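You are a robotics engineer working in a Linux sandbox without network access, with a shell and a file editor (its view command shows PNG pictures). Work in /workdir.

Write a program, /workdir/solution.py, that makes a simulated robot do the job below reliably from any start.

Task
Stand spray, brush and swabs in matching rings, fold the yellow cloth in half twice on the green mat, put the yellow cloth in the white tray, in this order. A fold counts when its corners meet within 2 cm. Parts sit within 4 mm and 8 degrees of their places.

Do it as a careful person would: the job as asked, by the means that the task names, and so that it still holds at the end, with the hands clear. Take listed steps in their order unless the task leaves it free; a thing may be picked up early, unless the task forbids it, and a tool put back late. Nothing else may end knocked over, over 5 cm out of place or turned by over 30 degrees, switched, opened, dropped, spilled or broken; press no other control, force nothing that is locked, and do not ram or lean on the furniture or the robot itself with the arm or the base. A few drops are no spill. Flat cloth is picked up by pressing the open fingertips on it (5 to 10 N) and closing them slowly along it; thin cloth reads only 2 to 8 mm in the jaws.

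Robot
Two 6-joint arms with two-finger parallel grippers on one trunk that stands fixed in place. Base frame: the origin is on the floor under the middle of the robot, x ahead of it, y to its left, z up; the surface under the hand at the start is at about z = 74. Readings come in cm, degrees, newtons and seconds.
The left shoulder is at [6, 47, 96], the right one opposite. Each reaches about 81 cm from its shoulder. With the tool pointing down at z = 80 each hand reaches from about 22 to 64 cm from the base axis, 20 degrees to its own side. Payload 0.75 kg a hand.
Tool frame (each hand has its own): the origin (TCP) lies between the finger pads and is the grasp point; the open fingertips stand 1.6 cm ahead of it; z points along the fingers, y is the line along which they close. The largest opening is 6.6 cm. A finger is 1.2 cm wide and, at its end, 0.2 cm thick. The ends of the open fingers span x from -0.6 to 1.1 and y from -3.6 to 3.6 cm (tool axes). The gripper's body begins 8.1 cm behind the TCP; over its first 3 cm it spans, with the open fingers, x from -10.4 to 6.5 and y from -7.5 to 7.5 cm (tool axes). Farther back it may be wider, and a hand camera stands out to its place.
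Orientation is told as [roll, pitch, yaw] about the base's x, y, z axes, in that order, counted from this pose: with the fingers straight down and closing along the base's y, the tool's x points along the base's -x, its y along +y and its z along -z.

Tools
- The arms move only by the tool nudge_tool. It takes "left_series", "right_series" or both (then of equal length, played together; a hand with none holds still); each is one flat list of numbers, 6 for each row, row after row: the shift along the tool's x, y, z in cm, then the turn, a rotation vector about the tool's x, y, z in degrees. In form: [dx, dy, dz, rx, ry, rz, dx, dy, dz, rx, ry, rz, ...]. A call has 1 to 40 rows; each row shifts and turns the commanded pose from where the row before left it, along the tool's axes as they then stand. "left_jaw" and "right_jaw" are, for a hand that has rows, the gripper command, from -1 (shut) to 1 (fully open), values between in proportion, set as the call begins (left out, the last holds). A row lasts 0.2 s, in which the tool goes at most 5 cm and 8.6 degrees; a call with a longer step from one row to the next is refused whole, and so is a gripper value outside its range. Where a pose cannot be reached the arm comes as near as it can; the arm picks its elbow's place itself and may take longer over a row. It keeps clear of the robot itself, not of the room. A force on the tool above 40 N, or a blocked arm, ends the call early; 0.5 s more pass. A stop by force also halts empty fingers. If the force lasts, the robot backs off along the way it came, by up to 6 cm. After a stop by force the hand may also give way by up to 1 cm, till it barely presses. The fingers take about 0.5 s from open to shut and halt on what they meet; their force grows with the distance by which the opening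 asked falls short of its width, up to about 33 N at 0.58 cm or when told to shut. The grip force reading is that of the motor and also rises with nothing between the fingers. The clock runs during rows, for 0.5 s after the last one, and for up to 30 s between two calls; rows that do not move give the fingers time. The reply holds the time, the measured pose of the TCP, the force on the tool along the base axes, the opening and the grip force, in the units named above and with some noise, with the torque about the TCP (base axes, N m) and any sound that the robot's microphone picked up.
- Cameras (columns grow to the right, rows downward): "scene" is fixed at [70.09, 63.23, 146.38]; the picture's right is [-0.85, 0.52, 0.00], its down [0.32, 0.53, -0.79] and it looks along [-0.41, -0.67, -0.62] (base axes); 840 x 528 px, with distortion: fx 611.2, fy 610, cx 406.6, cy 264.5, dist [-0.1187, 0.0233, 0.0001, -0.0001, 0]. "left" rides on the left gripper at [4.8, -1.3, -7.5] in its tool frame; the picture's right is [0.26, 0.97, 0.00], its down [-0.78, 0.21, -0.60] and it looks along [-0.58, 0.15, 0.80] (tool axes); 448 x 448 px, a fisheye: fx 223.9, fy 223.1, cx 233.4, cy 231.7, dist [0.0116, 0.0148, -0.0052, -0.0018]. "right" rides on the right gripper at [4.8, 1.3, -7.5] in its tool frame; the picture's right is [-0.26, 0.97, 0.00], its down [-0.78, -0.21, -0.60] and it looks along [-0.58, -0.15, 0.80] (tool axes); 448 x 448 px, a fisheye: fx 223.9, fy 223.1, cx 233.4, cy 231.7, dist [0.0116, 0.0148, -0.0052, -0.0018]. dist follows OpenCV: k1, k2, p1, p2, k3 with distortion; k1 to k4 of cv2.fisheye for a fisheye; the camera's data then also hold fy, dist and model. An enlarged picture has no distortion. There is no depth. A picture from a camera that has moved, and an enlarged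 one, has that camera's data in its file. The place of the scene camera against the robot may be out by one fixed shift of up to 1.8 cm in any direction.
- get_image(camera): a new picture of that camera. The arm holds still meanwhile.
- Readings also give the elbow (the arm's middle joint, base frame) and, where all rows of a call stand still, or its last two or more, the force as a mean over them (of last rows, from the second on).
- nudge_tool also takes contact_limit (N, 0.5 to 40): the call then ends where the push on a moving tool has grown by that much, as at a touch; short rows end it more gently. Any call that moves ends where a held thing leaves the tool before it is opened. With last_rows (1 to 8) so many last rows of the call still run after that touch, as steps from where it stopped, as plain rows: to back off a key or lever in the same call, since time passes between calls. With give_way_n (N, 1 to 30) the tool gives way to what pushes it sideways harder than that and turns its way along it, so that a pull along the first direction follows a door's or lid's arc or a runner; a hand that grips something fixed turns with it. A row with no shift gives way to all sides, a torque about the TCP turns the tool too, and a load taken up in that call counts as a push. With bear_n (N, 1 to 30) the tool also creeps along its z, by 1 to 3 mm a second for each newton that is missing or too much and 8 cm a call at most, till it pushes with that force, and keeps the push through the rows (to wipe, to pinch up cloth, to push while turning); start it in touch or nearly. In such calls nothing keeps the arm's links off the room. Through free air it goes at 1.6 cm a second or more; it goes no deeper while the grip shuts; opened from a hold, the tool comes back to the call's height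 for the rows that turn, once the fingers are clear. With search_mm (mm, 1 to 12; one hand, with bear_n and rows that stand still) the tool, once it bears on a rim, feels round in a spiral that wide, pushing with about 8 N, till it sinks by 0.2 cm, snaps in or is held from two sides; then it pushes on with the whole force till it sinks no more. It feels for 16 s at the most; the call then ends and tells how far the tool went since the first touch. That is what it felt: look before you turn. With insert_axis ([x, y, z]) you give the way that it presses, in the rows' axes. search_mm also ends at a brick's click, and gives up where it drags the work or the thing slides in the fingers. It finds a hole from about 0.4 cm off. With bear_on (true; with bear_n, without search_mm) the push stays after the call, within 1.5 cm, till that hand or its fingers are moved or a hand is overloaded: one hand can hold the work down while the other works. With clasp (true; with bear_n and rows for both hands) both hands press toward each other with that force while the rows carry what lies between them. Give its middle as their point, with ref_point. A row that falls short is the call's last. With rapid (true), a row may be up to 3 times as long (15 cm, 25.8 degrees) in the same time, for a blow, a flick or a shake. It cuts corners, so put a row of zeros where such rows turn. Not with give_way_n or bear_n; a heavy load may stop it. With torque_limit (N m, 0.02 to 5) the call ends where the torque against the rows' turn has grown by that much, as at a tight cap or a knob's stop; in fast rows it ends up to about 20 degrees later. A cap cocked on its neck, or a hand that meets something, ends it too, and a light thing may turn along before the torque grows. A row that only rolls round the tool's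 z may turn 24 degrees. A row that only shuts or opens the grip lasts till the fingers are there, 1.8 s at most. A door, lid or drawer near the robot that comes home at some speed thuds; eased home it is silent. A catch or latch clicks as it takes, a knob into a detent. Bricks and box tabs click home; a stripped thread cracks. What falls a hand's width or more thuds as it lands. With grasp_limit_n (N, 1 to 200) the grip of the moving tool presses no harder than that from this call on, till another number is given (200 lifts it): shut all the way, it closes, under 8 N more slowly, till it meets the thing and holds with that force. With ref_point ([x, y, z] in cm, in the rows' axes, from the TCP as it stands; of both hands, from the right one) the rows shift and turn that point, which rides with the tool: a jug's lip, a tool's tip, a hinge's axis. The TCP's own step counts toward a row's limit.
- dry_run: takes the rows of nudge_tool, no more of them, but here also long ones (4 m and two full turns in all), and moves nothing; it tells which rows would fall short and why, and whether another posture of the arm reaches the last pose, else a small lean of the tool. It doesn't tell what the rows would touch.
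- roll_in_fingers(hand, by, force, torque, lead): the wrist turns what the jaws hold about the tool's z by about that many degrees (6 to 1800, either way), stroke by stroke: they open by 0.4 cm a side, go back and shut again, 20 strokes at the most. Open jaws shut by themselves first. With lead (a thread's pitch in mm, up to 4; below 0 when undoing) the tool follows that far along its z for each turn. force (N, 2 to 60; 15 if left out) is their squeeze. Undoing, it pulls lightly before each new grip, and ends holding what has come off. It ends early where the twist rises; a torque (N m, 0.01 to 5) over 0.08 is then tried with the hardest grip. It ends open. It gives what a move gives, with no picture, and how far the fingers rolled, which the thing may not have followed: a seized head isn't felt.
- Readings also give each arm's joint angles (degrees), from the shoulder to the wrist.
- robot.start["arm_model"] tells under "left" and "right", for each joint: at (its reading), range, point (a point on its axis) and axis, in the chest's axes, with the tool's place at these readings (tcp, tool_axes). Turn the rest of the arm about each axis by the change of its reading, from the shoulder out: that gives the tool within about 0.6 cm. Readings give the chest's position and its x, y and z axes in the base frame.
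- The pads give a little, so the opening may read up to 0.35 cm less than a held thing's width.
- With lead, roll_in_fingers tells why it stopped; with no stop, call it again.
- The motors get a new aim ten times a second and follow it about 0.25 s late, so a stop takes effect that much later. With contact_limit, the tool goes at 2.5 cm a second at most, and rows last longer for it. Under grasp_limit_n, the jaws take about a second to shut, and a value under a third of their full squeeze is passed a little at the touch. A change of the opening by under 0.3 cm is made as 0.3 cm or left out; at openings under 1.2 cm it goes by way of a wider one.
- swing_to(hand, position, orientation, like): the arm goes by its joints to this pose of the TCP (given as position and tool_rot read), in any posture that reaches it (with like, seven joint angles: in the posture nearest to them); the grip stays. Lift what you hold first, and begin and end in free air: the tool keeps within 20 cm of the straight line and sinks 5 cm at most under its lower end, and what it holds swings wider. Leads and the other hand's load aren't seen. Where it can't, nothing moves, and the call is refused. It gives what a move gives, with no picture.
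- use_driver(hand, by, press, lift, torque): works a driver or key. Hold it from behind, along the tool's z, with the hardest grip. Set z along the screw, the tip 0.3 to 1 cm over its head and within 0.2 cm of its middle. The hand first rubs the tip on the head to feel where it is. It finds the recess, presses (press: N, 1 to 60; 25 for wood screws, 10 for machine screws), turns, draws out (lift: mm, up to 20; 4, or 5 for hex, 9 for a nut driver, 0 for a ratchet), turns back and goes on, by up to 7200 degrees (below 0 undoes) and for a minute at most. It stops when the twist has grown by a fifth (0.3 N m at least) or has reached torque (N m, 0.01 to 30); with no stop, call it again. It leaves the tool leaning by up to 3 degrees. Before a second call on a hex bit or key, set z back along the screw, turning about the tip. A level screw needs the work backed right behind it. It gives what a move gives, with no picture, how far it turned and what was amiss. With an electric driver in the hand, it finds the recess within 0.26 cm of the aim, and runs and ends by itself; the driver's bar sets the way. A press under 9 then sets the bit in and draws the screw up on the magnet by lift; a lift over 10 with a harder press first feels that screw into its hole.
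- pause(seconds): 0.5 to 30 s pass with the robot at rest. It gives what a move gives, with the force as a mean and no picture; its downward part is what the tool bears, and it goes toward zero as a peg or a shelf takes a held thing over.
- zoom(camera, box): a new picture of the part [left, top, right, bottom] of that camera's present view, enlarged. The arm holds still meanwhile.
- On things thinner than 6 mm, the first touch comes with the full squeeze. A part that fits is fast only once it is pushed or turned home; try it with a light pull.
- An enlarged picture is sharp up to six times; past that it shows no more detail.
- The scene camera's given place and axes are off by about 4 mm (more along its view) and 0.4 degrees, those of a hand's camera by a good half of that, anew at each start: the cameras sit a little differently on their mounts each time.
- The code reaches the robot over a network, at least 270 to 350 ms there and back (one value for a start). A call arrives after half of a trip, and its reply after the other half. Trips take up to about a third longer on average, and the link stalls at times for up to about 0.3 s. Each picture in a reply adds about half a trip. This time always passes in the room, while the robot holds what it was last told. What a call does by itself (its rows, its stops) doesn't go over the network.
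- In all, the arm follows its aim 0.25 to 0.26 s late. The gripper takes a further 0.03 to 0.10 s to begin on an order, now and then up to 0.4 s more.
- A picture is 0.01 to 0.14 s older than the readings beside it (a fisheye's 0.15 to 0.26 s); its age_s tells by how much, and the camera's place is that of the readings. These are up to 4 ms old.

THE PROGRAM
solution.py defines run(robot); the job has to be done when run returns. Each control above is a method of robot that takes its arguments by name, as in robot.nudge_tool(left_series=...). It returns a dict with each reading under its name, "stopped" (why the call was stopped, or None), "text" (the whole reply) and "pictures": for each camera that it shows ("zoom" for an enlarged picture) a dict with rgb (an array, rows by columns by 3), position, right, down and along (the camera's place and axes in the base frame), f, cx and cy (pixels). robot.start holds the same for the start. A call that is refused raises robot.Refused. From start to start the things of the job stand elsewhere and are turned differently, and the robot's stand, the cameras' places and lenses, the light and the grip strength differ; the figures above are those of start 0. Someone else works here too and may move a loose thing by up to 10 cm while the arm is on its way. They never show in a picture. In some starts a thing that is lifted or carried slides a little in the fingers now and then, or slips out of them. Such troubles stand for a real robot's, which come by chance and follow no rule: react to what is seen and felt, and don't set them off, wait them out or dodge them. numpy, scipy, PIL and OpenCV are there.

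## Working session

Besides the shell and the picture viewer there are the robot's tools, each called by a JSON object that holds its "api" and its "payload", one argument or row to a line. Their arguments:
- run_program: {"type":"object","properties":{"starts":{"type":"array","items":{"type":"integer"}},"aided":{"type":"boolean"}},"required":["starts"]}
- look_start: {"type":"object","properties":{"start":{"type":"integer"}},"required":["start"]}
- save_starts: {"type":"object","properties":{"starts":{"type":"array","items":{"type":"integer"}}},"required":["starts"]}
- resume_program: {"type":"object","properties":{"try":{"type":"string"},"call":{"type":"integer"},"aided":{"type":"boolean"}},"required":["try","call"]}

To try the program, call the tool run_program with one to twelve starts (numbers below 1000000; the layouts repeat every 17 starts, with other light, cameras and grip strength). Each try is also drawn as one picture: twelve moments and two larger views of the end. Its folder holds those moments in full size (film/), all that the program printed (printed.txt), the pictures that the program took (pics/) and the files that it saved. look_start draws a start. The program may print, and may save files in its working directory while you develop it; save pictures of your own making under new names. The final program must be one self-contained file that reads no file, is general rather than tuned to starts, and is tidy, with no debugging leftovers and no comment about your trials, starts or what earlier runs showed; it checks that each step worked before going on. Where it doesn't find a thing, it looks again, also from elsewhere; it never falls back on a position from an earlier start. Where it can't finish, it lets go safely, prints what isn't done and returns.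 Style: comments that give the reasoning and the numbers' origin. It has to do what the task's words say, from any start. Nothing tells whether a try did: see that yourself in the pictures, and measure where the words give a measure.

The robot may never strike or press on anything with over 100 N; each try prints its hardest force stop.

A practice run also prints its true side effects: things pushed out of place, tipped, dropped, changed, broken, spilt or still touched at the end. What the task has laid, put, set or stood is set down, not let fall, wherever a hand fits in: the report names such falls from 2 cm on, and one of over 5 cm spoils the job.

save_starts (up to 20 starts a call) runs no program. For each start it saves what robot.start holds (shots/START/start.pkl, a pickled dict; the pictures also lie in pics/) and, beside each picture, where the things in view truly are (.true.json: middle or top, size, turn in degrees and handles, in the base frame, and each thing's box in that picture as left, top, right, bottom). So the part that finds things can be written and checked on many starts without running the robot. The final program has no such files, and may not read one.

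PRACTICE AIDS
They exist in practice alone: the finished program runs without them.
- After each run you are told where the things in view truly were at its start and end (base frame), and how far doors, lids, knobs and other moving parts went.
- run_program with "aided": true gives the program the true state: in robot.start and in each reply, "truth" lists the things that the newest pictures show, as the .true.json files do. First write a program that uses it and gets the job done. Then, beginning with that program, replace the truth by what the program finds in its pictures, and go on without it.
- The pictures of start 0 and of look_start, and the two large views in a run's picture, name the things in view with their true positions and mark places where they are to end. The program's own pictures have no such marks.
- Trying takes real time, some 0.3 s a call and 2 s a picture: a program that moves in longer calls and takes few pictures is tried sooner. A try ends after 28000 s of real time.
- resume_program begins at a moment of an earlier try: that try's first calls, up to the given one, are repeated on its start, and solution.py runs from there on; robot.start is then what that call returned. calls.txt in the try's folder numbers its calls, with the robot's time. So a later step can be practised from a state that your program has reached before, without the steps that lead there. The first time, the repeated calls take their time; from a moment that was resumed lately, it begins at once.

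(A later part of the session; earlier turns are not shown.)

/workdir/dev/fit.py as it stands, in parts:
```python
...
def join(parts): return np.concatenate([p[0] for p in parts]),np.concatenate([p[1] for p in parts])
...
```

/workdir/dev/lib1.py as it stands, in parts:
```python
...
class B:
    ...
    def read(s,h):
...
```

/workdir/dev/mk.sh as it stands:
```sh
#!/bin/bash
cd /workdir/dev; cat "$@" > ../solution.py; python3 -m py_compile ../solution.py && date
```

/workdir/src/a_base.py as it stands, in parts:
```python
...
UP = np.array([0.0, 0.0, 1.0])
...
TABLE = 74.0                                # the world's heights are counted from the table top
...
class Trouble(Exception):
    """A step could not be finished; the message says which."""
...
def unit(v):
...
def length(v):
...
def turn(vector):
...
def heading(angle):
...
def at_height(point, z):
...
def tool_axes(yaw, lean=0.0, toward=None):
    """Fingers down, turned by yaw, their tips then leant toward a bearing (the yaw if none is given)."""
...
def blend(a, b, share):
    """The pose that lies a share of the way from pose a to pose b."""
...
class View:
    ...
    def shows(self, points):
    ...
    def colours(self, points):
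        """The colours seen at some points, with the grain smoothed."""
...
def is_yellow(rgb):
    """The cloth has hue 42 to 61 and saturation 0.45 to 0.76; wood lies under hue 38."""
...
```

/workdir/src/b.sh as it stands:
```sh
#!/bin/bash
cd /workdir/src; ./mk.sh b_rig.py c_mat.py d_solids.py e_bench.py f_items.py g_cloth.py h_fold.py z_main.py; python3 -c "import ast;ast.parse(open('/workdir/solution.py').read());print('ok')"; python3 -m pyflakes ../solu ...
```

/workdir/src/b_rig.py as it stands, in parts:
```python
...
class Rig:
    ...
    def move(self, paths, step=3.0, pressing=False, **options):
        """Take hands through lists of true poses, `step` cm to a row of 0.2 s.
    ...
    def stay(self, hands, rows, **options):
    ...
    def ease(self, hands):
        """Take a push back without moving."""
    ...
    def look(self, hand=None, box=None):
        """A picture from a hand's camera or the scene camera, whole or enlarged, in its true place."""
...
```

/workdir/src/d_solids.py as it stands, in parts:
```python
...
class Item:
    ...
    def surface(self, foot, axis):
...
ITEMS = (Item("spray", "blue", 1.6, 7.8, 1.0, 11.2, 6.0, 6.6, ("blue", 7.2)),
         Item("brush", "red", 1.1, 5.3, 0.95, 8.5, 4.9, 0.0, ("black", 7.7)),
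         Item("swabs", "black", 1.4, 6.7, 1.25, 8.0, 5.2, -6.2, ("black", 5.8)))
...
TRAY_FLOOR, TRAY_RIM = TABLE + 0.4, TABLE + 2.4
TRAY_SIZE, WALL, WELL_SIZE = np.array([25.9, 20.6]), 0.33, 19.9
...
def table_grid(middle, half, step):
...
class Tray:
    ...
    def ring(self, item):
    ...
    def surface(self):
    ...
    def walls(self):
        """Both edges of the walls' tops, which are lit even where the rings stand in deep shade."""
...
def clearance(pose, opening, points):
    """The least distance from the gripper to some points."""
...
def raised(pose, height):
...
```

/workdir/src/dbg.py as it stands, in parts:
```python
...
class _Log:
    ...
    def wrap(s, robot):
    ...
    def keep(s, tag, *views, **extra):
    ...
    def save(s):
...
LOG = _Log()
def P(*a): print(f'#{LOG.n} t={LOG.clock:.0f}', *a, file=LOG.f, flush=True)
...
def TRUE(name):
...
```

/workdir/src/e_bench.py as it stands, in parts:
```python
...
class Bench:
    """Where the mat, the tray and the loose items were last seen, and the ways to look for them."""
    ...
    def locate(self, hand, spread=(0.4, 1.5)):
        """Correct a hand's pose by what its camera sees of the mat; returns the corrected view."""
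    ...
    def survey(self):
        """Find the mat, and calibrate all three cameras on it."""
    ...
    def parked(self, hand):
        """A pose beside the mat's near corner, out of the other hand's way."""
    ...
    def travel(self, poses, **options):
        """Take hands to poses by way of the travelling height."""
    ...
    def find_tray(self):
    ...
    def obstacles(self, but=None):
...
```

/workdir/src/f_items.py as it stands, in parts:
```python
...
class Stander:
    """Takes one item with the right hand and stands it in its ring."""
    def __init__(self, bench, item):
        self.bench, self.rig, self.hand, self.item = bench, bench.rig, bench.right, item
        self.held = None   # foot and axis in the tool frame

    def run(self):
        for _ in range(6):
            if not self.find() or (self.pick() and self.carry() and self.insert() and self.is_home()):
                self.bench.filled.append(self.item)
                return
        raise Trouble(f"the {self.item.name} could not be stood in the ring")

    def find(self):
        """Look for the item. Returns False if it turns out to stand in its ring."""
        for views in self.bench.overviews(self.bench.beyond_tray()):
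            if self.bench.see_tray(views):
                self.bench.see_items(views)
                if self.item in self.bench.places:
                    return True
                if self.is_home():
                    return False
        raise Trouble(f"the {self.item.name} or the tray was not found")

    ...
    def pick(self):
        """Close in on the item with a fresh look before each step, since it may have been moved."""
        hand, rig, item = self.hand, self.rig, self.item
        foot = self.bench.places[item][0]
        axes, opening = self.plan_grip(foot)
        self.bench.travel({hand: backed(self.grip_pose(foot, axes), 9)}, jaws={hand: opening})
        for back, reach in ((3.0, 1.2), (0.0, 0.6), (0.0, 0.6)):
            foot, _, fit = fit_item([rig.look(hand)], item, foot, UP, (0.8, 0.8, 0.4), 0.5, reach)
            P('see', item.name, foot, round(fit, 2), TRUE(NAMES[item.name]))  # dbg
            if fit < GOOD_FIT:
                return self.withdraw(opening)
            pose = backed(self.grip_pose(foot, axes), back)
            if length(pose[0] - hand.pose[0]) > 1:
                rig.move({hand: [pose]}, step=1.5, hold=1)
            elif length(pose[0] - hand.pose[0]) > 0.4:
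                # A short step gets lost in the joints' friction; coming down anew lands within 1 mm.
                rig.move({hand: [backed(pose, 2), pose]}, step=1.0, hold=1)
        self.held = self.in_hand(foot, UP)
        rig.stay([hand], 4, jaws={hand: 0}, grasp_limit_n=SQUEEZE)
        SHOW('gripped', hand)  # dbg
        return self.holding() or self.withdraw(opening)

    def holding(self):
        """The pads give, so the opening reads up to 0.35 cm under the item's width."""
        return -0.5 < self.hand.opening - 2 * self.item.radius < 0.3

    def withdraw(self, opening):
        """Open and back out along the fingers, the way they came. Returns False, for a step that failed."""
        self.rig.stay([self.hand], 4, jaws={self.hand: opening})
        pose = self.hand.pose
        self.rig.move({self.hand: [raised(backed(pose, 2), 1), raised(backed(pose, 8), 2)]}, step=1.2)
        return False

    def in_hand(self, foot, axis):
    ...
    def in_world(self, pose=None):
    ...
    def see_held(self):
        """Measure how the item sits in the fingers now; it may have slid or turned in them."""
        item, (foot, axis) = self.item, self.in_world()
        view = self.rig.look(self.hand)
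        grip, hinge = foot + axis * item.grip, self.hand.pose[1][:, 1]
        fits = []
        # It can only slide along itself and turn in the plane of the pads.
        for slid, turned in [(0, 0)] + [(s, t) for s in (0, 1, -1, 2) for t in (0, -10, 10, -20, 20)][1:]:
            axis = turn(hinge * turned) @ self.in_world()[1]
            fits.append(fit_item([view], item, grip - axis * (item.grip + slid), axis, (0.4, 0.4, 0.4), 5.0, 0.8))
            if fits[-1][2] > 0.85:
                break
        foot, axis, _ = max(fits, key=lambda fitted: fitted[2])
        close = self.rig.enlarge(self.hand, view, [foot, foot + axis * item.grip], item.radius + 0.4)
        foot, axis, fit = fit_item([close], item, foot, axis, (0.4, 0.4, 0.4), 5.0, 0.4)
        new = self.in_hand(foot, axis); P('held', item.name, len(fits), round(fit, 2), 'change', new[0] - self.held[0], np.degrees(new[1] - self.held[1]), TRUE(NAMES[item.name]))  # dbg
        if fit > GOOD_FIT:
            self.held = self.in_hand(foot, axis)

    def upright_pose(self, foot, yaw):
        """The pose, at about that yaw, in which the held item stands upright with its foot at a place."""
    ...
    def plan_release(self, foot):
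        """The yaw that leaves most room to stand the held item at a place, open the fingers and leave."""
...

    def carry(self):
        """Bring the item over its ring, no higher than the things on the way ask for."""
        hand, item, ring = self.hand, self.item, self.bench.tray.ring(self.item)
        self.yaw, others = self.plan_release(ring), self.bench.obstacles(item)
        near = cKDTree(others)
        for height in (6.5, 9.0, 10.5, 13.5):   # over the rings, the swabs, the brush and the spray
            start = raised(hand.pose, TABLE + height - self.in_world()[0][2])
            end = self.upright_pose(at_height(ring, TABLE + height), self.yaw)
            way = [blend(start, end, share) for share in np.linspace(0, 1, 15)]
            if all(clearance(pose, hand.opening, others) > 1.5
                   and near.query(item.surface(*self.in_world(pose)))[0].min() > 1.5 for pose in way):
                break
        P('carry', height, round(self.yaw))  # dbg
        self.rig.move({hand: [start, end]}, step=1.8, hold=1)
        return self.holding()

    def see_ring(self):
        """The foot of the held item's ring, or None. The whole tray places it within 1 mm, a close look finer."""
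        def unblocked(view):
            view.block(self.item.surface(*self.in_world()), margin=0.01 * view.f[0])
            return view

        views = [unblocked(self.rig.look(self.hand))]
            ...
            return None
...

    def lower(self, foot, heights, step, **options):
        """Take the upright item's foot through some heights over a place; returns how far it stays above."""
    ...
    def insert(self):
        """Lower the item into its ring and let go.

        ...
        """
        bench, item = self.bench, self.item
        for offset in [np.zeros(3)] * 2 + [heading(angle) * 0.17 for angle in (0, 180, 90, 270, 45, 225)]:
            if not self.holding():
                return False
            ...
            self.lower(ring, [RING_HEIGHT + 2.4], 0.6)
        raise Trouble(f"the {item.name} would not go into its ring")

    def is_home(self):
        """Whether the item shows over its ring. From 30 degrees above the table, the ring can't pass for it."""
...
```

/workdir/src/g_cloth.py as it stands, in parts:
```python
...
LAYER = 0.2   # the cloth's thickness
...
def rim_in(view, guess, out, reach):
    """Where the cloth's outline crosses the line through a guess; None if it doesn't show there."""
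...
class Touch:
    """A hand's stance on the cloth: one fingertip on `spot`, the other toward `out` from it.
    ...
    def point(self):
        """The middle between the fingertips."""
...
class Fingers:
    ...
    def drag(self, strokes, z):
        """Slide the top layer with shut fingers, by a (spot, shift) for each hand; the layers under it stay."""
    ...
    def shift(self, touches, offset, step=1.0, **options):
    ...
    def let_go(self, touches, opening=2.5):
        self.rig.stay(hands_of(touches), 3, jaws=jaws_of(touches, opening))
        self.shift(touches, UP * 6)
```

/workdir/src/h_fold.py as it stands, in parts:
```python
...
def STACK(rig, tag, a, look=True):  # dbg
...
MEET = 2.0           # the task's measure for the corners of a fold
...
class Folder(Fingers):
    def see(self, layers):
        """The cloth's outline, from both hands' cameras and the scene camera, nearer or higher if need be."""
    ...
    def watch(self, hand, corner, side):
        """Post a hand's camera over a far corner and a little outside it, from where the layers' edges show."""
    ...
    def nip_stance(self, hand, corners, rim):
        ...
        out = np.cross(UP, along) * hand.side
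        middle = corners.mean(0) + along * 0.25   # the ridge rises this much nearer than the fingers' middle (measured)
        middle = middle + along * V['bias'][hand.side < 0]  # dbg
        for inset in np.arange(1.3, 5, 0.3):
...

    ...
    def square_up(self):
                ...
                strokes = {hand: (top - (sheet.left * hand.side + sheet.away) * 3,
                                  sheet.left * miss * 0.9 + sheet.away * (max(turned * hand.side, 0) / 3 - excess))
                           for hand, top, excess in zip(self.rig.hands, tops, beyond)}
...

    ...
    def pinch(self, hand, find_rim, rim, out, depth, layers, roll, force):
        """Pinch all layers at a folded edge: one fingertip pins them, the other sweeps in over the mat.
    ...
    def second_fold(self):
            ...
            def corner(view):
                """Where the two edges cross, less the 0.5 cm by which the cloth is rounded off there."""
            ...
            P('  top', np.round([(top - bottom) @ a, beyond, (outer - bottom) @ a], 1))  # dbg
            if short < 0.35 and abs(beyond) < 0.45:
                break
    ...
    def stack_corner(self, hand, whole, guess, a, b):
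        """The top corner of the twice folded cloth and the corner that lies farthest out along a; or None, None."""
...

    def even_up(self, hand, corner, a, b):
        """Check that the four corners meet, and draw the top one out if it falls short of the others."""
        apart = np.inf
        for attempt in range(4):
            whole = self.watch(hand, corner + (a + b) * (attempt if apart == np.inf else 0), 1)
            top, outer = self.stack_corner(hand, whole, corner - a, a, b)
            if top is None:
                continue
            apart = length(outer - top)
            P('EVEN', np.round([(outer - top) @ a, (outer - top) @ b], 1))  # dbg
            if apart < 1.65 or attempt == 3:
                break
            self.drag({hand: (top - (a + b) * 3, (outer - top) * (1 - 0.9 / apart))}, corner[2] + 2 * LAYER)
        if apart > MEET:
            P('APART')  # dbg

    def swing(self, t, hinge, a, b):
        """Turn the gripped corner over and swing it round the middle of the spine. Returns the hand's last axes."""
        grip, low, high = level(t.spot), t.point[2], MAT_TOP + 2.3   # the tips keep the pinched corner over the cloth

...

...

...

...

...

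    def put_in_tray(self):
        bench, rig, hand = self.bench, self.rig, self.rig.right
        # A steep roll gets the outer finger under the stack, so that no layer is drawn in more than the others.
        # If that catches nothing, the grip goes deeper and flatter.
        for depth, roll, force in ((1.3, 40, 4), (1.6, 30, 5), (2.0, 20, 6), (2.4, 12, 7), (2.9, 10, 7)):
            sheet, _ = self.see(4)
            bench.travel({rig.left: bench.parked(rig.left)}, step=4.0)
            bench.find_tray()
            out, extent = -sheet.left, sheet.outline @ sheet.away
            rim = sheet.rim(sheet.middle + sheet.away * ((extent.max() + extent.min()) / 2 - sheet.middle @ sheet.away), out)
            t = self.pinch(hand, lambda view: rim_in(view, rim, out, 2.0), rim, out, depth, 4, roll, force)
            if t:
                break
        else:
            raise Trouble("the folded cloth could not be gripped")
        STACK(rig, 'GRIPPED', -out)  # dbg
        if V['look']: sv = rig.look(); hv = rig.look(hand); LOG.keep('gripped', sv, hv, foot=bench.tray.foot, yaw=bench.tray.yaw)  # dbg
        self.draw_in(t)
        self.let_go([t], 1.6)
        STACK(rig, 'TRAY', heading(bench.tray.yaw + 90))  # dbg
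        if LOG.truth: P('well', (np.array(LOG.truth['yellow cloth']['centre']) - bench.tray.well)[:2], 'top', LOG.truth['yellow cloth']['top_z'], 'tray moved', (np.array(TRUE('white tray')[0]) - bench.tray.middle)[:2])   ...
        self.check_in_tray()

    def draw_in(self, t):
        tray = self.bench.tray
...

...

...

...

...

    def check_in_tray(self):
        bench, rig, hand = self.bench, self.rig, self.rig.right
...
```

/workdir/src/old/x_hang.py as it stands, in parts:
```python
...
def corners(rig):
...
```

```bash
cd /workdir/src; python3 - <<'E'
s=open('h_fold.py').read()
s=s.replace('''        middle = corners.mean(0) + along * 0.25   # the ridge rises this much nearer than the fingers' middle (measured)
''','''        # The ridge rises 0.25 cm nearer than the fingers' middle (measured). As much again makes sure that a
        # fold that goes wrong has its top layer too short, which is easier to put right than too long.
        middle = corners.mean(0) + along * 0.5
''')
s=s.replace('sheet.left * miss * 0.9 +','sheet.left * miss * 1.15 +')
s=s.replace('if short < 0.35 and abs(beyond) < 0.45:','if short < 0.5 and abs(beyond) < 0.5:')
a=s.index('    def even_up('); b=s.index('    def swing(')
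s=s[:a]+'''    def even_up(self, hand, corner, a, b):
        """Check that the four corners meet, and draw the top one out if it falls short of the others."""
        apart = np.inf
        for attempt in range(4):
            whole = self.watch(hand, corner + (a + b) * (attempt if apart == np.inf else 0), 1)
            top, outer = self.stack_corner(hand, whole, corner - a, a, b)
            if top is None:
                continue
            before, apart = apart, length(outer - top) - 0.15   # an edge's shadow begins that far within it
            P('EVEN', np.round([(outer - top) @ a, (outer - top) @ b], 1))  # dbg
            # Once the crease has no slack left, a stroke takes the lower layers along, and does no good.
            if apart < MEET - 0.2 or apart > before - 0.4 or attempt == 3:
                break
            self.drag({hand: (top - (a + b) * 3, unit(outer - top) * (apart - 1))}, corner[2] + 2 * LAYER)
        if apart > MEET + 0.2:
            raise Trouble("the four corners of the cloth were not seen to meet")

'''+s[b:]
a=s.index('    def put_in_tray('); b=s.index('    def draw_in(')
s=s[:a]+'''    def put_in_tray(self):
        bench, rig, hand = self.bench, self.rig, self.rig.right
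        # A steep roll gets the outer finger under the stack, so that no layer is drawn in more than the others.
        # If that catches nothing, the grip goes deeper and flatter.
        for depth, roll, force in ((1.3, 40, 4), (1.6, 30, 5), (2.0, 20, 6), (2.4, 12, 7), (2.9, 10, 7)):
            sheet, _ = self.see(4)
            bench.travel({rig.left: bench.parked(rig.left)}, step=4.0)
            bench.find_tray()
            out, extent = -sheet.left, (sheet.outline - sheet.middle) @ sheet.away
            rim = sheet.rim(sheet.middle + sheet.away * (extent.max() + extent.min()) / 2, out)
            t = self.pinch(hand, lambda view: rim_in(view, rim, out, 2.0), rim, out, depth, 4, roll, force)
            if t is None:
                continue
            STACK(rig, 'GRIPPED', -out)  # dbg
            self.draw_in(t)
            self.let_go([t], 1.6)   # opened wider, the outer finger would push the tray's wall
            a, b = heading(bench.tray.yaw + 90), heading(bench.tray.yaw)
            STACK(rig, 'TRAY', a)  # dbg
            if LOG.truth: P('well', (np.array(LOG.truth['yellow cloth']['centre']) - bench.tray.well)[:2], 'top', LOG.truth['yellow cloth']['top_z'], 'tray moved', (np.array(TRUE('white tray')[0]) - bench.tray.middle)[:2])  # dbg
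            if self.lies_in_well():
                return self.even_up(hand, at_height(bench.tray.well + (a + b) * 8, TRAY_FLOOR + 2 * LAYER), a, b)
        raise Trouble("the folded cloth could not be laid in the tray")

'''+s[b:]
a=s.index('    def check_in_tray(')
s=s[:a]+'''    def lies_in_well(self):
        """Whether the middle of the well is covered, and no cloth hangs out over its walls."""
        bench, hand, tray = self.bench, self.rig.right, self.bench.tray
        bench.travel({hand: (at_height(tray.well, TABLE + 20), tool_axes(0))}, jaws={hand: 0})
        views = [bench.locate(hand), self.rig.look()]
        grid = table_grid(tray.well, WELL_SIZE / 2 + 3, 0.5)
        off_middle = np.abs((grid - tray.well) @ turn(UP * tray.yaw))[:, :2].max(1)
        shares = []
        for points in (grid[off_middle < 6] + UP, grid[off_middle > WELL_SIZE / 2 + 1.5] + UP * 2):
            shown = np.array([view.shows(points) for view in views])
            yellow = np.array([is_yellow(view.colours(points)) for view in views])
            shares.append((yellow & shown).any(0).mean())
        P('IN WELL', np.round(shares, 2)); LOG.keep('well', *views, well=tray.well, yaw=tray.yaw)  # dbg
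        return shares[0] > 0.8 and shares[1] < 0.03


'''
open('h_fold.py','w').write(s)

s=open('f_items.py').read()
s=s.replace('''                self.bench.filled.append(self.item)
                return
''','''                self.bench.filled.append(self.item)
                return
            self.put_back()
''')
s=s.replace('''        self.held = None   # foot and axis in the tool frame
''','''        self.held = None     # foot and axis in the tool frame
        self.origin = None   # where its foot stood
''')
s=s.replace('''        self.held = self.in_hand(foot, UP)
''','''        self.held, self.origin = self.in_hand(foot, UP), at_height(foot, TABLE)
''')
s=s.replace('''        return self.holding() or self.withdraw(opening)

    def holding(self):
        """The pads give, so the opening reads up to 0.35 cm under the item's width."""
        return -0.5 < self.hand.opening - 2 * self.item.radius < 0.3
''','''        # The pads give, so the opening reads up to 0.35 cm under the item's width.
        return -0.5 < hand.opening - 2 * item.radius < 0.3 or self.withdraw(opening)

    def holding(self):
        """Also if it has slid down to its narrow top."""
        return self.held is not None and self.hand.opening > 1.0
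''')
s=s.replace('''        self.rig.stay([self.hand], 4, jaws={self.hand: opening})
        pose = self.hand.pose
''','''        self.rig.stay([self.hand], 4, jaws={self.hand: opening})
        pose, self.held = self.hand.pose, None
''')
s=s.replace('for s in (0, 1, -1, 2) for','for s in (0, 1, -1, 2, 3) for')
a=s.index('    def carry('); b=s.index('    def see_ring(')
s=s[:a]+'''    def carry(self, place):
        """Bring the item over a place, no higher than the things on the way ask for. Tells if it is still held."""
        hand, item = self.hand, self.item
        self.yaw, others = self.plan_release(place), self.bench.obstacles(item)
        near = cKDTree(np.r_[others, others + UP * 2])   # it may slide 2 cm down in the fingers on the way
        for height in np.arange(7, 16.1, 1.5):
            start = raised(hand.pose, TABLE + height - self.in_world()[0][2])
            end = self.upright_pose(at_height(place, TABLE + height), self.yaw)
            way = [blend(start, end, share) for share in np.linspace(0, 1, 15)]
            if all(clearance(pose, hand.opening, others) > 1.5
                   and near.query(item.surface(*self.in_world(pose)))[0].min() > 1.2 for pose in way):
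                break
        P('carry', height, round(self.yaw))  # dbg
        self.rig.move({hand: [start, end]}, step=1.8, hold=1)
        return self.holding()

    def put_back(self):
        """Stand the item where it was taken from, if it is still in the fingers."""
        if self.holding() and self.carry(self.origin):
            P('PUT BACK')  # dbg
            self.see_held()
            self.lower(self.origin, [1.5], 0.8)
            self.rig.stay([self.hand], 10, bear_n=3, insert_axis=(-UP @ self.hand.pose[1]).tolist())
            self.rig.ease([self.hand])
            self.withdraw(2 * self.item.radius + 1.4)

'''+s[b:]
s=s.replace('self.pick() and self.carry() and self.insert() and self.is_home()','self.pick() and self.insert() and self.is_home()')
s=s.replace('''        bench, item = self.bench, self.item
        for offset in''','''        bench, item = self.bench, self.item
        self.carry(bench.tray.ring(item))
        for offset in''')
s=s.replace('''                    self.carry()
''','''                    self.carry(bench.tray.ring(item))
''')
s=s.replace('''        raise Trouble(f"the {item.name} would not go into its ring")
''','''        return False
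''')
open('f_items.py','w').write(s)

open('z_main.py','w').write('''V = dict(bias=(0, 0), roll=-12)  # dbg
# ---------------------------------------------------------------- the job

def run(robot):
    robot = LOG.wrap(robot)  # dbg
    bench = Bench(robot)
    standers, folder = [Stander(bench, item) for item in ITEMS], Folder(bench)
    steps = [(f"stand the {stander.item.name} in its ring", stander.run) for stander in standers]
    steps += [("fold the cloth in half", folder.first_fold), ("fold it in half again", folder.second_fold),
              ("put it in the tray", folder.put_in_tray)]
    try:
        bench.survey()
        bench.travel({bench.left: bench.parked(bench.left)}, step=4.5)
        while steps:
            steps[0][1]()
            steps.pop(0)
        # The work on the cloth passes close to the rings.
        knocked = [stander.item.name for stander in standers if not stander.is_home()]
        print(f"Not done: no longer in its ring: {', '.join(knocked)}." if knocked else "The job is done.")
    except (Trouble, robot.Refused) as trouble:
        print(f"Stopped: {trouble}. Not done: {'; '.join(name for name, _ in steps)}.")
        P('Trouble', trouble)  # dbg
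        for stander in standers:
            stander.put_back()
        folder.put_down()
    except Exception:  # dbg
        import traceback; P('Error', traceback.format_exc()[-900:].replace('\\n', ' '))  # dbg
    if bench.mat:
        bench.travel({hand: bench.parked(hand) for hand in bench.rig.hands}, step=4.0)
    LOG.save()  # dbg
''')
s=open('g_cloth.py').read()
s=s.replace('''        self.shift(touches, UP * 6)
''','''        self.shift(touches, UP * 6)

    def put_down(self):
        """Lower any cloth that is still in the fingers, and let go of it."""
        touches = [Touch(hand, hand.pose[0], heading(0), 0) for hand in self.rig.hands if 0.12 < hand.opening < 1.0]
        if touches:
            self.shift(touches, UP * min(TRAY_RIM + 0.5 - min(t.point[2] for t in touches), 0))
            self.let_go(touches)
''')
open('g_cloth.py','w').write(s)
E
./b.sh
```

```text
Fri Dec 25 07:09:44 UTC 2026
ok
python3.13: No module named pyflakes
```

```bash
cd /workdir && wc -l solution.py src/*.py && cat src/b.sh src/mk.sh && cat src/z_main.py src/dbg.py
```

```text
  1938 solution.py
   168 src/a_base.py
   242 src/b_rig.py
   110 src/c_mat.py
   292 src/d_solids.py
    61 src/dbg.py
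   143 src/e_bench.py
   244 src/f_items.py
   284 src/g_cloth.py
   364 src/h_fold.py
   191 src/x_all.py
    31 src/x_nip.py
    35 src/x_shear.py
   156 src/x_swing.py
    13 src/z_cloth.py
    12 src/z_items.py
    30 src/z_main.py
  4314 total
#!/bin/bash
cd /workdir/src; ./mk.sh b_rig.py c_mat.py d_solids.py e_bench.py f_items.py g_cloth.py h_fold.py z_main.py; python3 -c "import ast;ast.parse(open('/workdir/solution.py').read());print('ok')"; python3 -m pyflakes ../solution.py 2>&1 | head
#!/bin/bash
cd /workdir/src; cat a_base.py dbg.py "$@" > ../solution.py; python3 -m py_compile ../solution.py && date
V = dict(bias=(0, 0), roll=-12)  # dbg
# ---------------------------------------------------------------- the job

def run(robot):
    robot = LOG.wrap(robot)  # dbg
    bench = Bench(robot)
    standers, folder = [Stander(bench, item) for item in ITEMS], Folder(bench)
    steps = [(f"stand the {stander.item.name} in its ring", stander.run) for stander in standers]
    steps += [("fold the cloth in half", folder.first_fold), ("fold it in half again", folder.second_fold),
              ("put it in the tray", folder.put_in_tray)]
    try:
        bench.survey()
        bench.travel({bench.left: bench.parked(bench.left)}, step=4.5)
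        while steps:
            steps[0][1]()
            steps.pop(0)
        # The work on the cloth passes close to the rings.
        knocked = [stander.item.name for stander in standers if not stander.is_home()]
        print(f"Not done: no longer in its ring: {', '.join(knocked)}." if knocked else "The job is done.")
    except (Trouble, robot.Refused) as trouble:
        print(f"Stopped: {trouble}. Not done: {'; '.join(name for name, _ in steps)}.")
        P('Trouble', trouble)  # dbg
        for stander in standers:
            stander.put_back()
        folder.put_down()
    except Exception:  # dbg
        import traceback; P('Error', traceback.format_exc()[-900:].replace('\n', ' '))  # dbg
    if bench.mat:
        bench.travel({hand: bench.parked(hand) for hand in bench.rig.hands}, step=4.0)
    LOG.save()  # dbg
import os as _os, re as _re, pickle as _pickle
from PIL import Image as _Image
np.set_printoptions(precision=2, suppress=True, linewidth=200)
_m = _re.findall(r'start(\d+)', _os.getcwd())
START = int(_m[0]) if _m else -1
VAR = START // 17
class _Log:
    def __init__(s): s.f = open('out.txt', 'w') if _m else None; s.calls = []; s.n = 0; s.pics = []; s.truth = {}; s.clock = 0; s.ims = []
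    def wrap(s, robot):
        log = s
        class W:
            def __getattr__(w, k):
                a = getattr(robot, k)
                if k in ('start', 'Refused'): return a
                def f(**kw):
                    r = a(**kw); log.n += 1; log.clock = r.get('clock', log.clock); log.see(r); return r
                return f
        s.see(robot.start); return W()
    def see(s, r):
        for t in r.get('truth') or []: s.truth[t['name'] + ('_top' if 'top' in t else '')] = t
    def call(s, rig, aims, reply, options):
        s.calls.append(dict(n=s.n, opt=dict(options), stopped=reply['stopped'], clock=reply['clock'], **{h.name: dict(aim=h.aim, read=h.read, joints=reply[h.name + '_joint angles'], slack=h.slack, moved=h in aims, gap=h.opening, F=reply[h.name + '_wrist_force']) for h in rig.hands}))
        extra = [l for l in reply['text'].split('\n') if l and not _re.match('(clock|left_|right_|chest|left joints|right joints|truth)', l)]
        extra = [l for l in extra if "stops so far" not in l]
        if extra or reply["stopped"]: P('   text:', reply['stopped'], extra)
    def picture(s, rig, hand, view):
        s.pics.append(dict(n=s.n, cam=hand.name if hand else 'scene', off=(hand.shift, hand.rotation, hand.read[0]) if hand else rig.scene_error, pose=hand.pose if hand else None, gap=hand.opening if hand else None))
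    drawing = False
    def edges(s, view, points, seen, good, first):
        if first: s.e = []
        s.e.append((view, points, seen, good))
    def draw(s, H):
        s.cov = np.linalg.inv(H)
        if not s.drawing: return
        last = s.e[-len(s.e) // 7:]
        for view in {id(e[0]): e[0] for e in last}.values():
            U = np.concatenate([view.project(e[1]) for e in last if e[0] is view]); S = np.concatenate([e[2] for e in last if e[0] is view]); G = np.concatenate([e[3] for e in last if e[0] is view])
            if not S.any(): continue
            a = np.maximum(U[S].min(0) - 15, 0).astype(int); b = np.minimum(U[S].max(0) + 15, view.size).astype(int); z = 300 / max(b - a)
            m = cv2.resize(view.rgb[a[1]:b[1], a[0]:b[0]], None, fx=z, fy=z, interpolation=cv2.INTER_CUBIC)
            for u, sn, g in zip(U, S, G): cv2.circle(m, tuple(((u - a + .5) * z).astype(int).tolist()), 1, (0, 255, 0) if g else (255, 0, 255) if sn else (255, 255, 0), -1)
            s.k = getattr(s, 'k', 0) + 1; cv2.putText(m, str(s.n), (2, 12), 0, .45, (255, 255, 0)); s.image(m, '%03d' % s.k)
    def keep(s, tag, *views, **extra):
        if _m: _pickle.dump(dict(views=[{k: v for k, v in w.__dict__.items() if k != 'smooth'} for w in views], truth=s.truth.get('yellow cloth'), **extra), open(f'keep_{s.n:03d}_{tag}.pkl', 'wb'))
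    def save(s):
        _pickle.dump(dict(calls=s.calls, pics=s.pics), open('log.pkl', 'wb'))
    def image(s, m, tag=''):
        if _m: _Image.fromarray(m).save(f'dbg_{s.n:03d}_{tag}.png')
        else: s.ims.append(m)
LOG = _Log()
def P(*a): print(f'#{LOG.n} t={LOG.clock:.0f}', *a, file=LOG.f, flush=True)
def SHOW(tag, *hands):
    for h in hands:
        p, R = h.pose; P(tag, h.name[0], p, Rotation.from_matrix(R @ FINGERS_DOWN).as_euler('xyz', degrees=True).round(1), 'gap', h.opening, 'lag', h.aim[0] - h.read[0], 'F', LOG.calls[-1][h.name]['F'])
def TRUE(name):
    t = LOG.truth.get(name); return None if t is None else (t.get('own_corners') or (t.get('centre'), t.get('tilt')))

def SHOWMISS(poses):
    P('  miss', *[x for h, p in poses.items() for x in (h.name[0], p[0] - h.pose[0], turn_vector(p[1] @ h.pose[1].T).round(1))])
NAMES = dict(spray='screen spray', brush='dust brush', swabs='swab tube')
```

```bash
cd /workdir && cat src/a_base.py src/b_rig.py
```

```text
import copy

import cv2
import numpy as np
from scipy.spatial import cKDTree
from scipy.spatial.transform import Rotation

# Lengths are in cm and angles in degrees throughout. A pose is a pair (point, 3 x 3 axes).
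UP = np.array([0.0, 0.0, 1.0])
FINGERS_DOWN = np.diag([-1.0, 1.0, -1.0])   # the tool's axes at roll = pitch = yaw = 0
TABLE = 74.0                                # the world's heights are counted from the table top
MAT_TOP, MAT_SIZE = TABLE + 0.2, 41.6       # measured on the mat


class Trouble(Exception):
    """A step could not be finished; the message says which."""


# ---------------------------------------------------------------- geometry

def unit(v):
    return v / (np.linalg.norm(v, axis=-1, keepdims=True) + 1e-12)


def length(v):
    return np.linalg.norm(v, axis=-1)


def turn(vector):
    return Rotation.from_rotvec(vector, degrees=True).as_matrix()


def turn_vector(matrix):
    return Rotation.from_matrix(matrix).as_rotvec(degrees=True)


def turn_between(a, b):
    """The shortest turn that takes direction a to direction b."""
    return turn(unit(np.cross(a, b)) * np.degrees(np.arccos(np.clip(unit(a) @ unit(b), -1, 1))))


def across(axis, toward):
    """The direction square to an axis that lies nearest to another direction."""
    return unit(toward - (toward @ axis) * axis)


def heading(angle):
    return np.array([np.cos(np.radians(angle)), np.sin(np.radians(angle)), 0.0])


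def bearing(v):
    return np.degrees(np.arctan2(v[1], v[0]))


def wrap(angle):
    return (angle + 180) % 360 - 180


def at_height(point, z):
    return np.array([point[0], point[1], z], float)


def tool_axes(yaw, lean=0.0, toward=None):
    """Fingers down, turned by yaw, their tips then leant toward a bearing (the yaw if none is given)."""
    toward = yaw if toward is None else toward
    return turn(heading(toward - 90) * lean) @ turn(UP * yaw) @ FINGERS_DOWN


def blend(a, b, share):
    """The pose that lies a share of the way from pose a to pose b."""
    return a[0] + share * (b[0] - a[0]), turn(share * turn_vector(b[1] @ a[1].T)) @ a[1]


# ---------------------------------------------------------------- cameras

class View:
    """A picture with its camera model. `blocked` marks pixels that show the camera's own hand."""

    def __init__(self, picture):
        self.rgb = picture["rgb"]
        self.eye = np.array(picture["position"], float)
        axes = np.array([picture["right"], picture["down"], picture["along"]], float).T
        self.axes = Rotation.from_matrix(axes).as_matrix()
        self.f = np.array([picture["f"], picture.get("fy", picture["f"])], float)
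        self.centre = np.array([picture["cx"], picture["cy"]], float)
        self.fisheye = picture.get("model") == "fisheye"
        self.dist = np.array(picture.get("dist", [0.0] * 5), float)
        self.size = np.array(self.rgb.shape[1::-1])
        self.blocked = np.zeros(self.rgb.shape[:2], np.uint8)
        self.smooth = cv2.GaussianBlur(self.rgb.astype(np.float32), (0, 0), 0.7)

    def moved(self, shift, rotation, about):
        view = copy.copy(self)
        view.eye = about + rotation @ (self.eye - about) + shift
        view.axes = rotation @ self.axes
        return view

    def _stretch(self, r):
        """The lens model's radial factor (OpenCV's; the tangential terms are under 0.1 px)."""
        k, r2 = self.dist, r * r
        if self.fisheye:
            return 1 + r2 * (k[0] + r2 * (k[1] + r2 * (k[2] + r2 * k[3])))
        return 1 + r2 * (k[0] + r2 * k[1])

    def project(self, points):
        local = (np.asarray(points) - self.eye) @ self.axes
        side = length(local[..., :2]) + 1e-9
        angle = np.arctan2(side, local[..., 2])
        # Angles far outside the field of view are capped, where the lens polynomial would fold back.
        r = np.minimum(angle, 1.6) if self.fisheye else np.tan(np.minimum(angle, 1.0))
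        return local[..., :2] * (r * self._stretch(r) / side)[..., None] * self.f + self.centre

    def rays(self, pixels):
        xy = (np.asarray(pixels, float) - self.centre) / self.f
        r = seen = length(xy) + 1e-9
        for _ in range(8):
            r = seen / self._stretch(r)
        angle = r if self.fisheye else np.arctan(r)
        local = np.concatenate([xy * (np.sin(angle) / seen)[..., None], np.cos(angle)[..., None]], -1)
        return local @ self.axes.T

    def on_level(self, pixels, z):
        rays = self.rays(pixels)
        return self.eye + rays * ((z - self.eye[2]) / np.minimum(rays[..., 2], -1e-3))[..., None]

    def sample(self, image, pixels):
        """Bilinear samples of an image, of this picture's size, at pixels of any shape."""
        flat = np.asarray(pixels, np.float32).reshape(-1, 2)
        # remap wants a map of under 32767 pixels a side, so the list is folded into rows.
        rows = np.resize(flat, (len(flat) // 256 + 1, 256, 2)) if len(flat) else np.zeros((1, 256, 2), np.float32)
        values = cv2.remap(np.asarray(image, np.float32), rows[..., 0], rows[..., 1], cv2.INTER_LINEAR)
        return values.reshape(rows.shape[0] * 256, -1)[:len(flat)].reshape(pixels.shape[:-1] + image.shape[2:])

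    def shows(self, points):
        pixels = self.project(points)
        inside = ((pixels > 3) & (pixels < self.size - 4)).all(-1)
        column, row = np.moveaxis(np.clip(pixels, 0, self.size - 1).astype(int), -1, 0)
        return inside & (self.blocked[row, column] == 0)

    def block(self, points, margin=0):
        """Mark the convex hull of some points as hidden, on a copy of the mask."""
        hull = cv2.convexHull(np.clip(self.project(points), -3000, 3000).astype(np.int32))
        self.blocked = cv2.fillConvexPoly(self.blocked.copy(), hull, 1)
        if margin:
            cv2.polylines(self.blocked, [hull], True, 1, 2 * int(margin))

    def colours(self, points):
        """The colours seen at some points, with the grain smoothed."""
        return self.sample(self.smooth, self.project(points))


def hsv(rgb):
    values = np.asarray(rgb, np.float32).reshape(-1, 1, 3) / 255
    return np.moveaxis((cv2.cvtColor(values, cv2.COLOR_RGB2HSV) if len(values) else values).reshape(rgb.shape), -1, 0)


def is_green(rgb):
    """The mat has hue 137 to 162 and saturation 0.3 to 0.45; the table's saturation is under 0.18."""
    hue, saturation, value = hsv(rgb)
    return (hue > 115) & (hue < 180) & (saturation > 0.22) & (value > 0.22)


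def is_yellow(rgb):
    """The cloth has hue 42 to 61 and saturation 0.45 to 0.76; wood lies under hue 38."""
    hue, saturation, value = hsv(rgb)
    return (hue > 38) & (hue < 75) & (saturation > 0.3) & (value > 0.4)


# ---------------------------------------------------------------- the robot

FULL_OPENING = 6.6
TIP = 1.6            # the fingertips stand this far ahead of the TCP
# Friction lets each joint rest anywhere within so many degrees of its aim (measured with small steps).
DEAD_BAND = np.array([0.14, 1.05, 0.42, 0.12, 0.23, 0.12])
SAG = 0.033          # degrees that the shoulder hangs lower for each further cm of reach (measured)


def finger_corners(opening, side):
    """Corners of one finger in the tool frame: a wedge that widens from its tip to 5.2 by 2.7 cm."""
    levels = ((TIP, 0.6, 0.0, 0.3), (-3.5, 2.7, 0.0, 2.7), (-8.1, 2.3, 0.0, 2.7))
    return np.array([[x, side * (opening / 2 + y), z]
                     for z, half, *faces in levels for x in (-half, half) for y in faces])


class Hand:
    """One hand: its readings, its arm's geometry, and how far it truly lies from where it is read.

    The true pose differs from the read one by a shift and a turn about the TCP that change only slowly
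    with the posture, so they are kept from one look of the hand's camera to the next.
    """

    def __init__(self, name, start):
        self.name = name
        self.side = 1 if name == "left" else -1
        model = start["arm_model"][name]
        chain = np.array([model["point"][k] for k in (1, 3, 5)] + [model["tcp"]], float)
        self.shoulder = start["chest position"] + chain[0] @ start["chest axes"]
        self.upper_arm, self.forearm, self.wrist_to_tcp = length(np.diff(chain, axis=0))
        self.shift, self.rotation = np.zeros(3), np.eye(3)
        self.slack = np.zeros(6)   # where each joint's aim lies in its dead band
        self.first_posture = list(start[name + "_joint angles"])
        self.note(start)
        self.anchor()

    def note(self, reply):
        angles = Rotation.from_euler("xyz", reply[self.name + "_tool_rot"], degrees=True)
        self.read = np.array(reply[self.name + "_position"], float), angles.as_matrix() @ FINGERS_DOWN
        self.opening = reply[self.name + "_finger_gap"]

    @property
    def pose(self):
        return self.read[0] + self.shift, self.rotation @ self.read[1]

    def as_read(self, pose):
        return pose[0] - self.shift, self.rotation.T @ pose[1]

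    def correct(self, shift, rotation):
        self.shift, self.rotation = self.shift + shift, rotation @ self.rotation

    def elbow_and_wrist(self, read):
        wrist = read[0] - self.wrist_to_tcp * read[1][:, 2]
        span = wrist - self.shoulder
        along = (length(span) + (self.upper_arm ** 2 - self.forearm ** 2) / length(span)) / 2
        rise = np.sqrt(max(self.upper_arm ** 2 - along ** 2, 4.0))
        return self.shoulder + along * unit(span) + rise * across(unit(span), UP), wrist

    def stretch(self, pose):
        """How far the wrist lies beyond the arm's full length."""
        return length(self.elbow_and_wrist(self.as_read(pose))[1] - self.shoulder) - self.upper_arm - self.forearm

    def shoulder_is_free(self, pose):
        """The shoulder's range ends with the upper arm 8.8 degrees above level."""
        return unit(self.elbow_and_wrist(self.as_read(pose))[0] - self.shoulder)[2] > np.sin(np.radians(10))

    def roll(self, pose):
        """How far the last joint is turned from its middle."""
        read = self.as_read(pose)
        elbow, wrist = self.elbow_and_wrist(read)
        _, closing, fingers = read[1].T
        upright = wrap(bearing(wrist - self.shoulder) - bearing(closing) + 90)
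        hinge = np.cross(wrist - elbow, fingers)
        return upright + wrap(np.degrees(np.arctan2(np.cross(hinge, closing) @ fingers, hinge @ closing)) - upright)

    def within_reach(self, pose, pivot=np.zeros(3)):
        """A pose, leant about a point of the tool away from the shoulder as far as reach asks for."""
        point, hinge = pose[0] + pose[1] @ pivot, heading(bearing(pose[0] - self.shoulder) - 90)
        for lean in range(50):
            axes = turn(hinge * lean) @ pose[1]
            leant = point - axes @ pivot, axes
            if self.stretch(leant) < -2.0 and self.shoulder_is_free(leant):
                break
        return leant

    def reaches(self, pose):
        """Whether the arm takes a pose with something to spare at each of its limits."""
        read = self.as_read(pose)
        elbow, wrist = self.elbow_and_wrist(read)
        return (self.stretch(pose) < -1.2 and self.shoulder_is_free(pose)
                and unit(wrist - elbow) @ read[1][:, 2] < np.cos(np.radians(20))   # a straight wrist spins the forearm
                and abs(self.roll(pose)) < 169)                                    # the last joint ends at 175

    def jacobian(self, read):
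        """How the tool shifts and turns for one degree of each of the six joints."""
        elbow, wrist = self.elbow_and_wrist(read)
        hinge, forearm, tool = unit(np.cross(UP, wrist - self.shoulder)), unit(wrist - elbow), read[1][:, 2]
        axes = np.array([UP, hinge, hinge, forearm, unit(np.cross(forearm, tool)), tool])
        pivots = np.array([self.shoulder, self.shoulder, elbow, wrist, wrist, wrist])
        return np.c_[np.radians(np.cross(axes, read[0] - pivots)), axes].T

    def joint_steps(self, start, end):
        """The joints' steps between two near poses (damped, for a stretched arm)."""
        jacobian = self.jacobian(end)
        step = np.r_[end[0] - start[0], turn_vector(end[1] @ start[1].T)]
        return np.linalg.solve(jacobian.T @ jacobian + 1e-4 * np.eye(6), jacobian.T @ step)

    def aim_for(self, read):
        """The command under which the arm, with its present slack, rests at a pose."""
        lag = self.slack.copy()
        lag[1] -= SAG * (length((read[0] - self.shoulder)[:2]) - 30)
        step = self.jacobian(read) @ lag
        return read[0] + step[:3], turn(step[3:]) @ read[1]

    def lead(self, start, end):
        """The command for a short step: each joint that has to move is aimed across its dead band first."""
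        # The factor lets a step of a tenth of the band ask for all of it, yet ignores the readings' noise.
        self.slack = np.clip(self.slack + 20 * self.joint_steps(start, end), -DEAD_BAND, DEAD_BAND)
        return self.aim_for(end)

    def anchor(self):
        """Count further steps from where the hand has got to."""
        self.goal, self.aim = self.read, self.aim_for(self.read)


def steps_between(starts, ends, step, angle):
    """Several hands' moves, cut into as many equal steps as the longest needs."""
    count = max(max(length(b[0] - a[0]) / step, length(turn_vector(b[1] @ a[1].T)) / angle, 1)
                for a, b in zip(starts, ends))
    count = int(np.ceil(count))
    return [[blend(a, b, (k + 1) / count) for a, b in zip(starts, ends)] for k in range(count)]


class Rig:
    """The robot's controls, in true poses."""

    def __init__(self, robot):
        self.robot = robot
        self.left, self.right = self.hands = Hand("left", robot.start), Hand("right", robot.start)
        self.scene_error = np.zeros(3), np.eye(3)

    def play(self, hands, stages, jaws=None, hold=0, **options):
        """Lead the commanded poses through stages (one pose a hand). Returns why it was stopped, or None."""
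        rows = []
        for stage in stages:
            for aims in steps_between([hand.aim for hand in hands], stage, 4.9, 8.4):   # the limits of a row
                rows.append([np.r_[(aim[0] - hand.aim[0]) @ hand.aim[1], turn_vector(hand.aim[1].T @ aim[1])]
                             for hand, aim in zip(hands, aims)])
                for hand, aim in zip(hands, aims):
                    hand.aim = aim
        rows = np.array(rows + [np.zeros((len(hands), 6))] * hold).round(4)
        for hand, opening in (jaws or {}).items():
            options[hand.name + "_jaw"] = float(np.clip(2 * opening / FULL_OPENING - 1, -1, 1))
        for first in range(0, len(rows), 40):
            series = {hand.name + "_series": rows[first:first + 40, k].ravel().tolist() for k, hand in enumerate(hands)}
            reply = self.robot.nudge_tool(**series, **options)
            for hand in self.hands:
                hand.note(reply)
            LOG.call(self, hands, reply, options)  # dbg
            if reply["stopped"]:
                for hand in hands:
                    # A stop makes the measured pose the commanded one.
                    hand.goal, hand.aim, hand.slack = hand.read, hand.read, np.zeros(6)
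                break
        return reply["stopped"]

    def move(self, paths, step=3.0, pressing=False, **options):
        """Take hands through lists of true poses, `step` cm to a row of 0.2 s.

        With `pressing`, what a hand falls short is kept as a push, and the next move goes on from the goal.
        """
        hands = list(paths)
        last, stages = [hand.goal for hand in hands], []
        for poses in zip(*paths.values()):
            for reads in steps_between(last, [hand.as_read(pose) for hand, pose in zip(hands, poses)], step, 6.5):
                stages.append([hand.lead(a, b) for hand, a, b in zip(hands, last, reads)])
                last = reads
        for hand, goal in zip(hands, last):
            hand.goal = goal
        stopped = self.play(hands, stages, **options)
        if not (pressing or stopped):
            for hand in hands:
                hand.anchor()
        return stopped

    def stay(self, hands, rows, **options):
        return self.play(hands, [[hand.aim for hand in hands]], hold=rows - 1, **options)

    def push(self, shifts, rows, **options):
        """Shift the commands of hands that touch something, so that they keep their push."""
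        self.play(list(shifts), [[(hand.aim[0] + shift * (k + 1) / rows, hand.aim[1]) for hand, shift in shifts.items()]
                                 for k in range(rows)], **options)

    def ease(self, hands):
        """Take a push back without moving."""
        for hand in hands:
            hand.goal = hand.read
        self.move({hand: [hand.pose] for hand in hands}, hold=1)

    def unwind(self, hand, pose):
        """Go to a pose by the joints, into the posture of the start: for an arm that has run into its limits."""
        point, axes = hand.as_read(pose)
        angles = Rotation.from_matrix(axes @ FINGERS_DOWN).as_euler("xyz", degrees=True)
        hand.note(self.robot.swing_to(hand=hand.name, position=point.tolist(), orientation=angles.tolist(),
                                      like=hand.first_posture))
        hand.goal, hand.aim, hand.slack = hand.read, hand.read, np.zeros(6)

    def look(self, hand=None, box=None):
        """A picture from a hand's camera or the scene camera, whole or enlarged, in its true place."""
        camera = hand.name if hand else "scene"
        if box is None:
            view = View(self.robot.get_image(camera=camera)["pictures"][camera])
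        else:
            view = View(self.robot.zoom(camera=camera, box=box)["pictures"]["zoom"])
        LOG.picture(self, hand, view)  # dbg
        if hand is None:
            return view.moved(*self.scene_error, view.eye)
        view = view.moved(hand.shift, hand.rotation, hand.read[0])
        point, axes = hand.pose
        for side in (1, -1):
            corners = finger_corners(hand.opening, side)
            # Points along all chords, since a fisheye bends the finger's edges.
            chords = corners[:, None, None] + np.linspace(0, 1, 5)[:, None] * (corners - corners[:, None])[:, :, None]
            chords = chords.reshape(-1, 3)
            view.block(point + chords[chords[:, 2] > -6] @ axes.T, margin=0.02 * view.f[0])
        if view.fisheye:
            pixels = np.dstack(np.meshgrid(*map(np.arange, view.size)))
            # The lens shows 61 degrees to each side, and the gripper's body fills what looks backward.
            rays = view.rays(pixels)
            view.blocked |= (rays @ view.axes[:, 2] < np.cos(np.radians(61))) | (rays @ axes[:, 2] < 0.1)
        return view

    def enlarge(self, hand, whole, points, margin):
        """An enlarged picture of some points, with a margin in cm; `whole` is the camera's present view."""
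        pixels = whole.project(points)
        middle = (pixels.min(0) + pixels.max(0)) / 2
        half = np.ptp(pixels, axis=0) / 2 + margin * whole.f / length(np.mean(points, 0) - whole.eye)
        half = whole.size * np.clip((half / whole.size).max(), 1 / 12, 1 / 3)   # sharp up to six times
        middle = np.clip(middle, half, whole.size - half)
        return self.look(hand, [int(x) for x in np.r_[middle - half, middle + half]])
```

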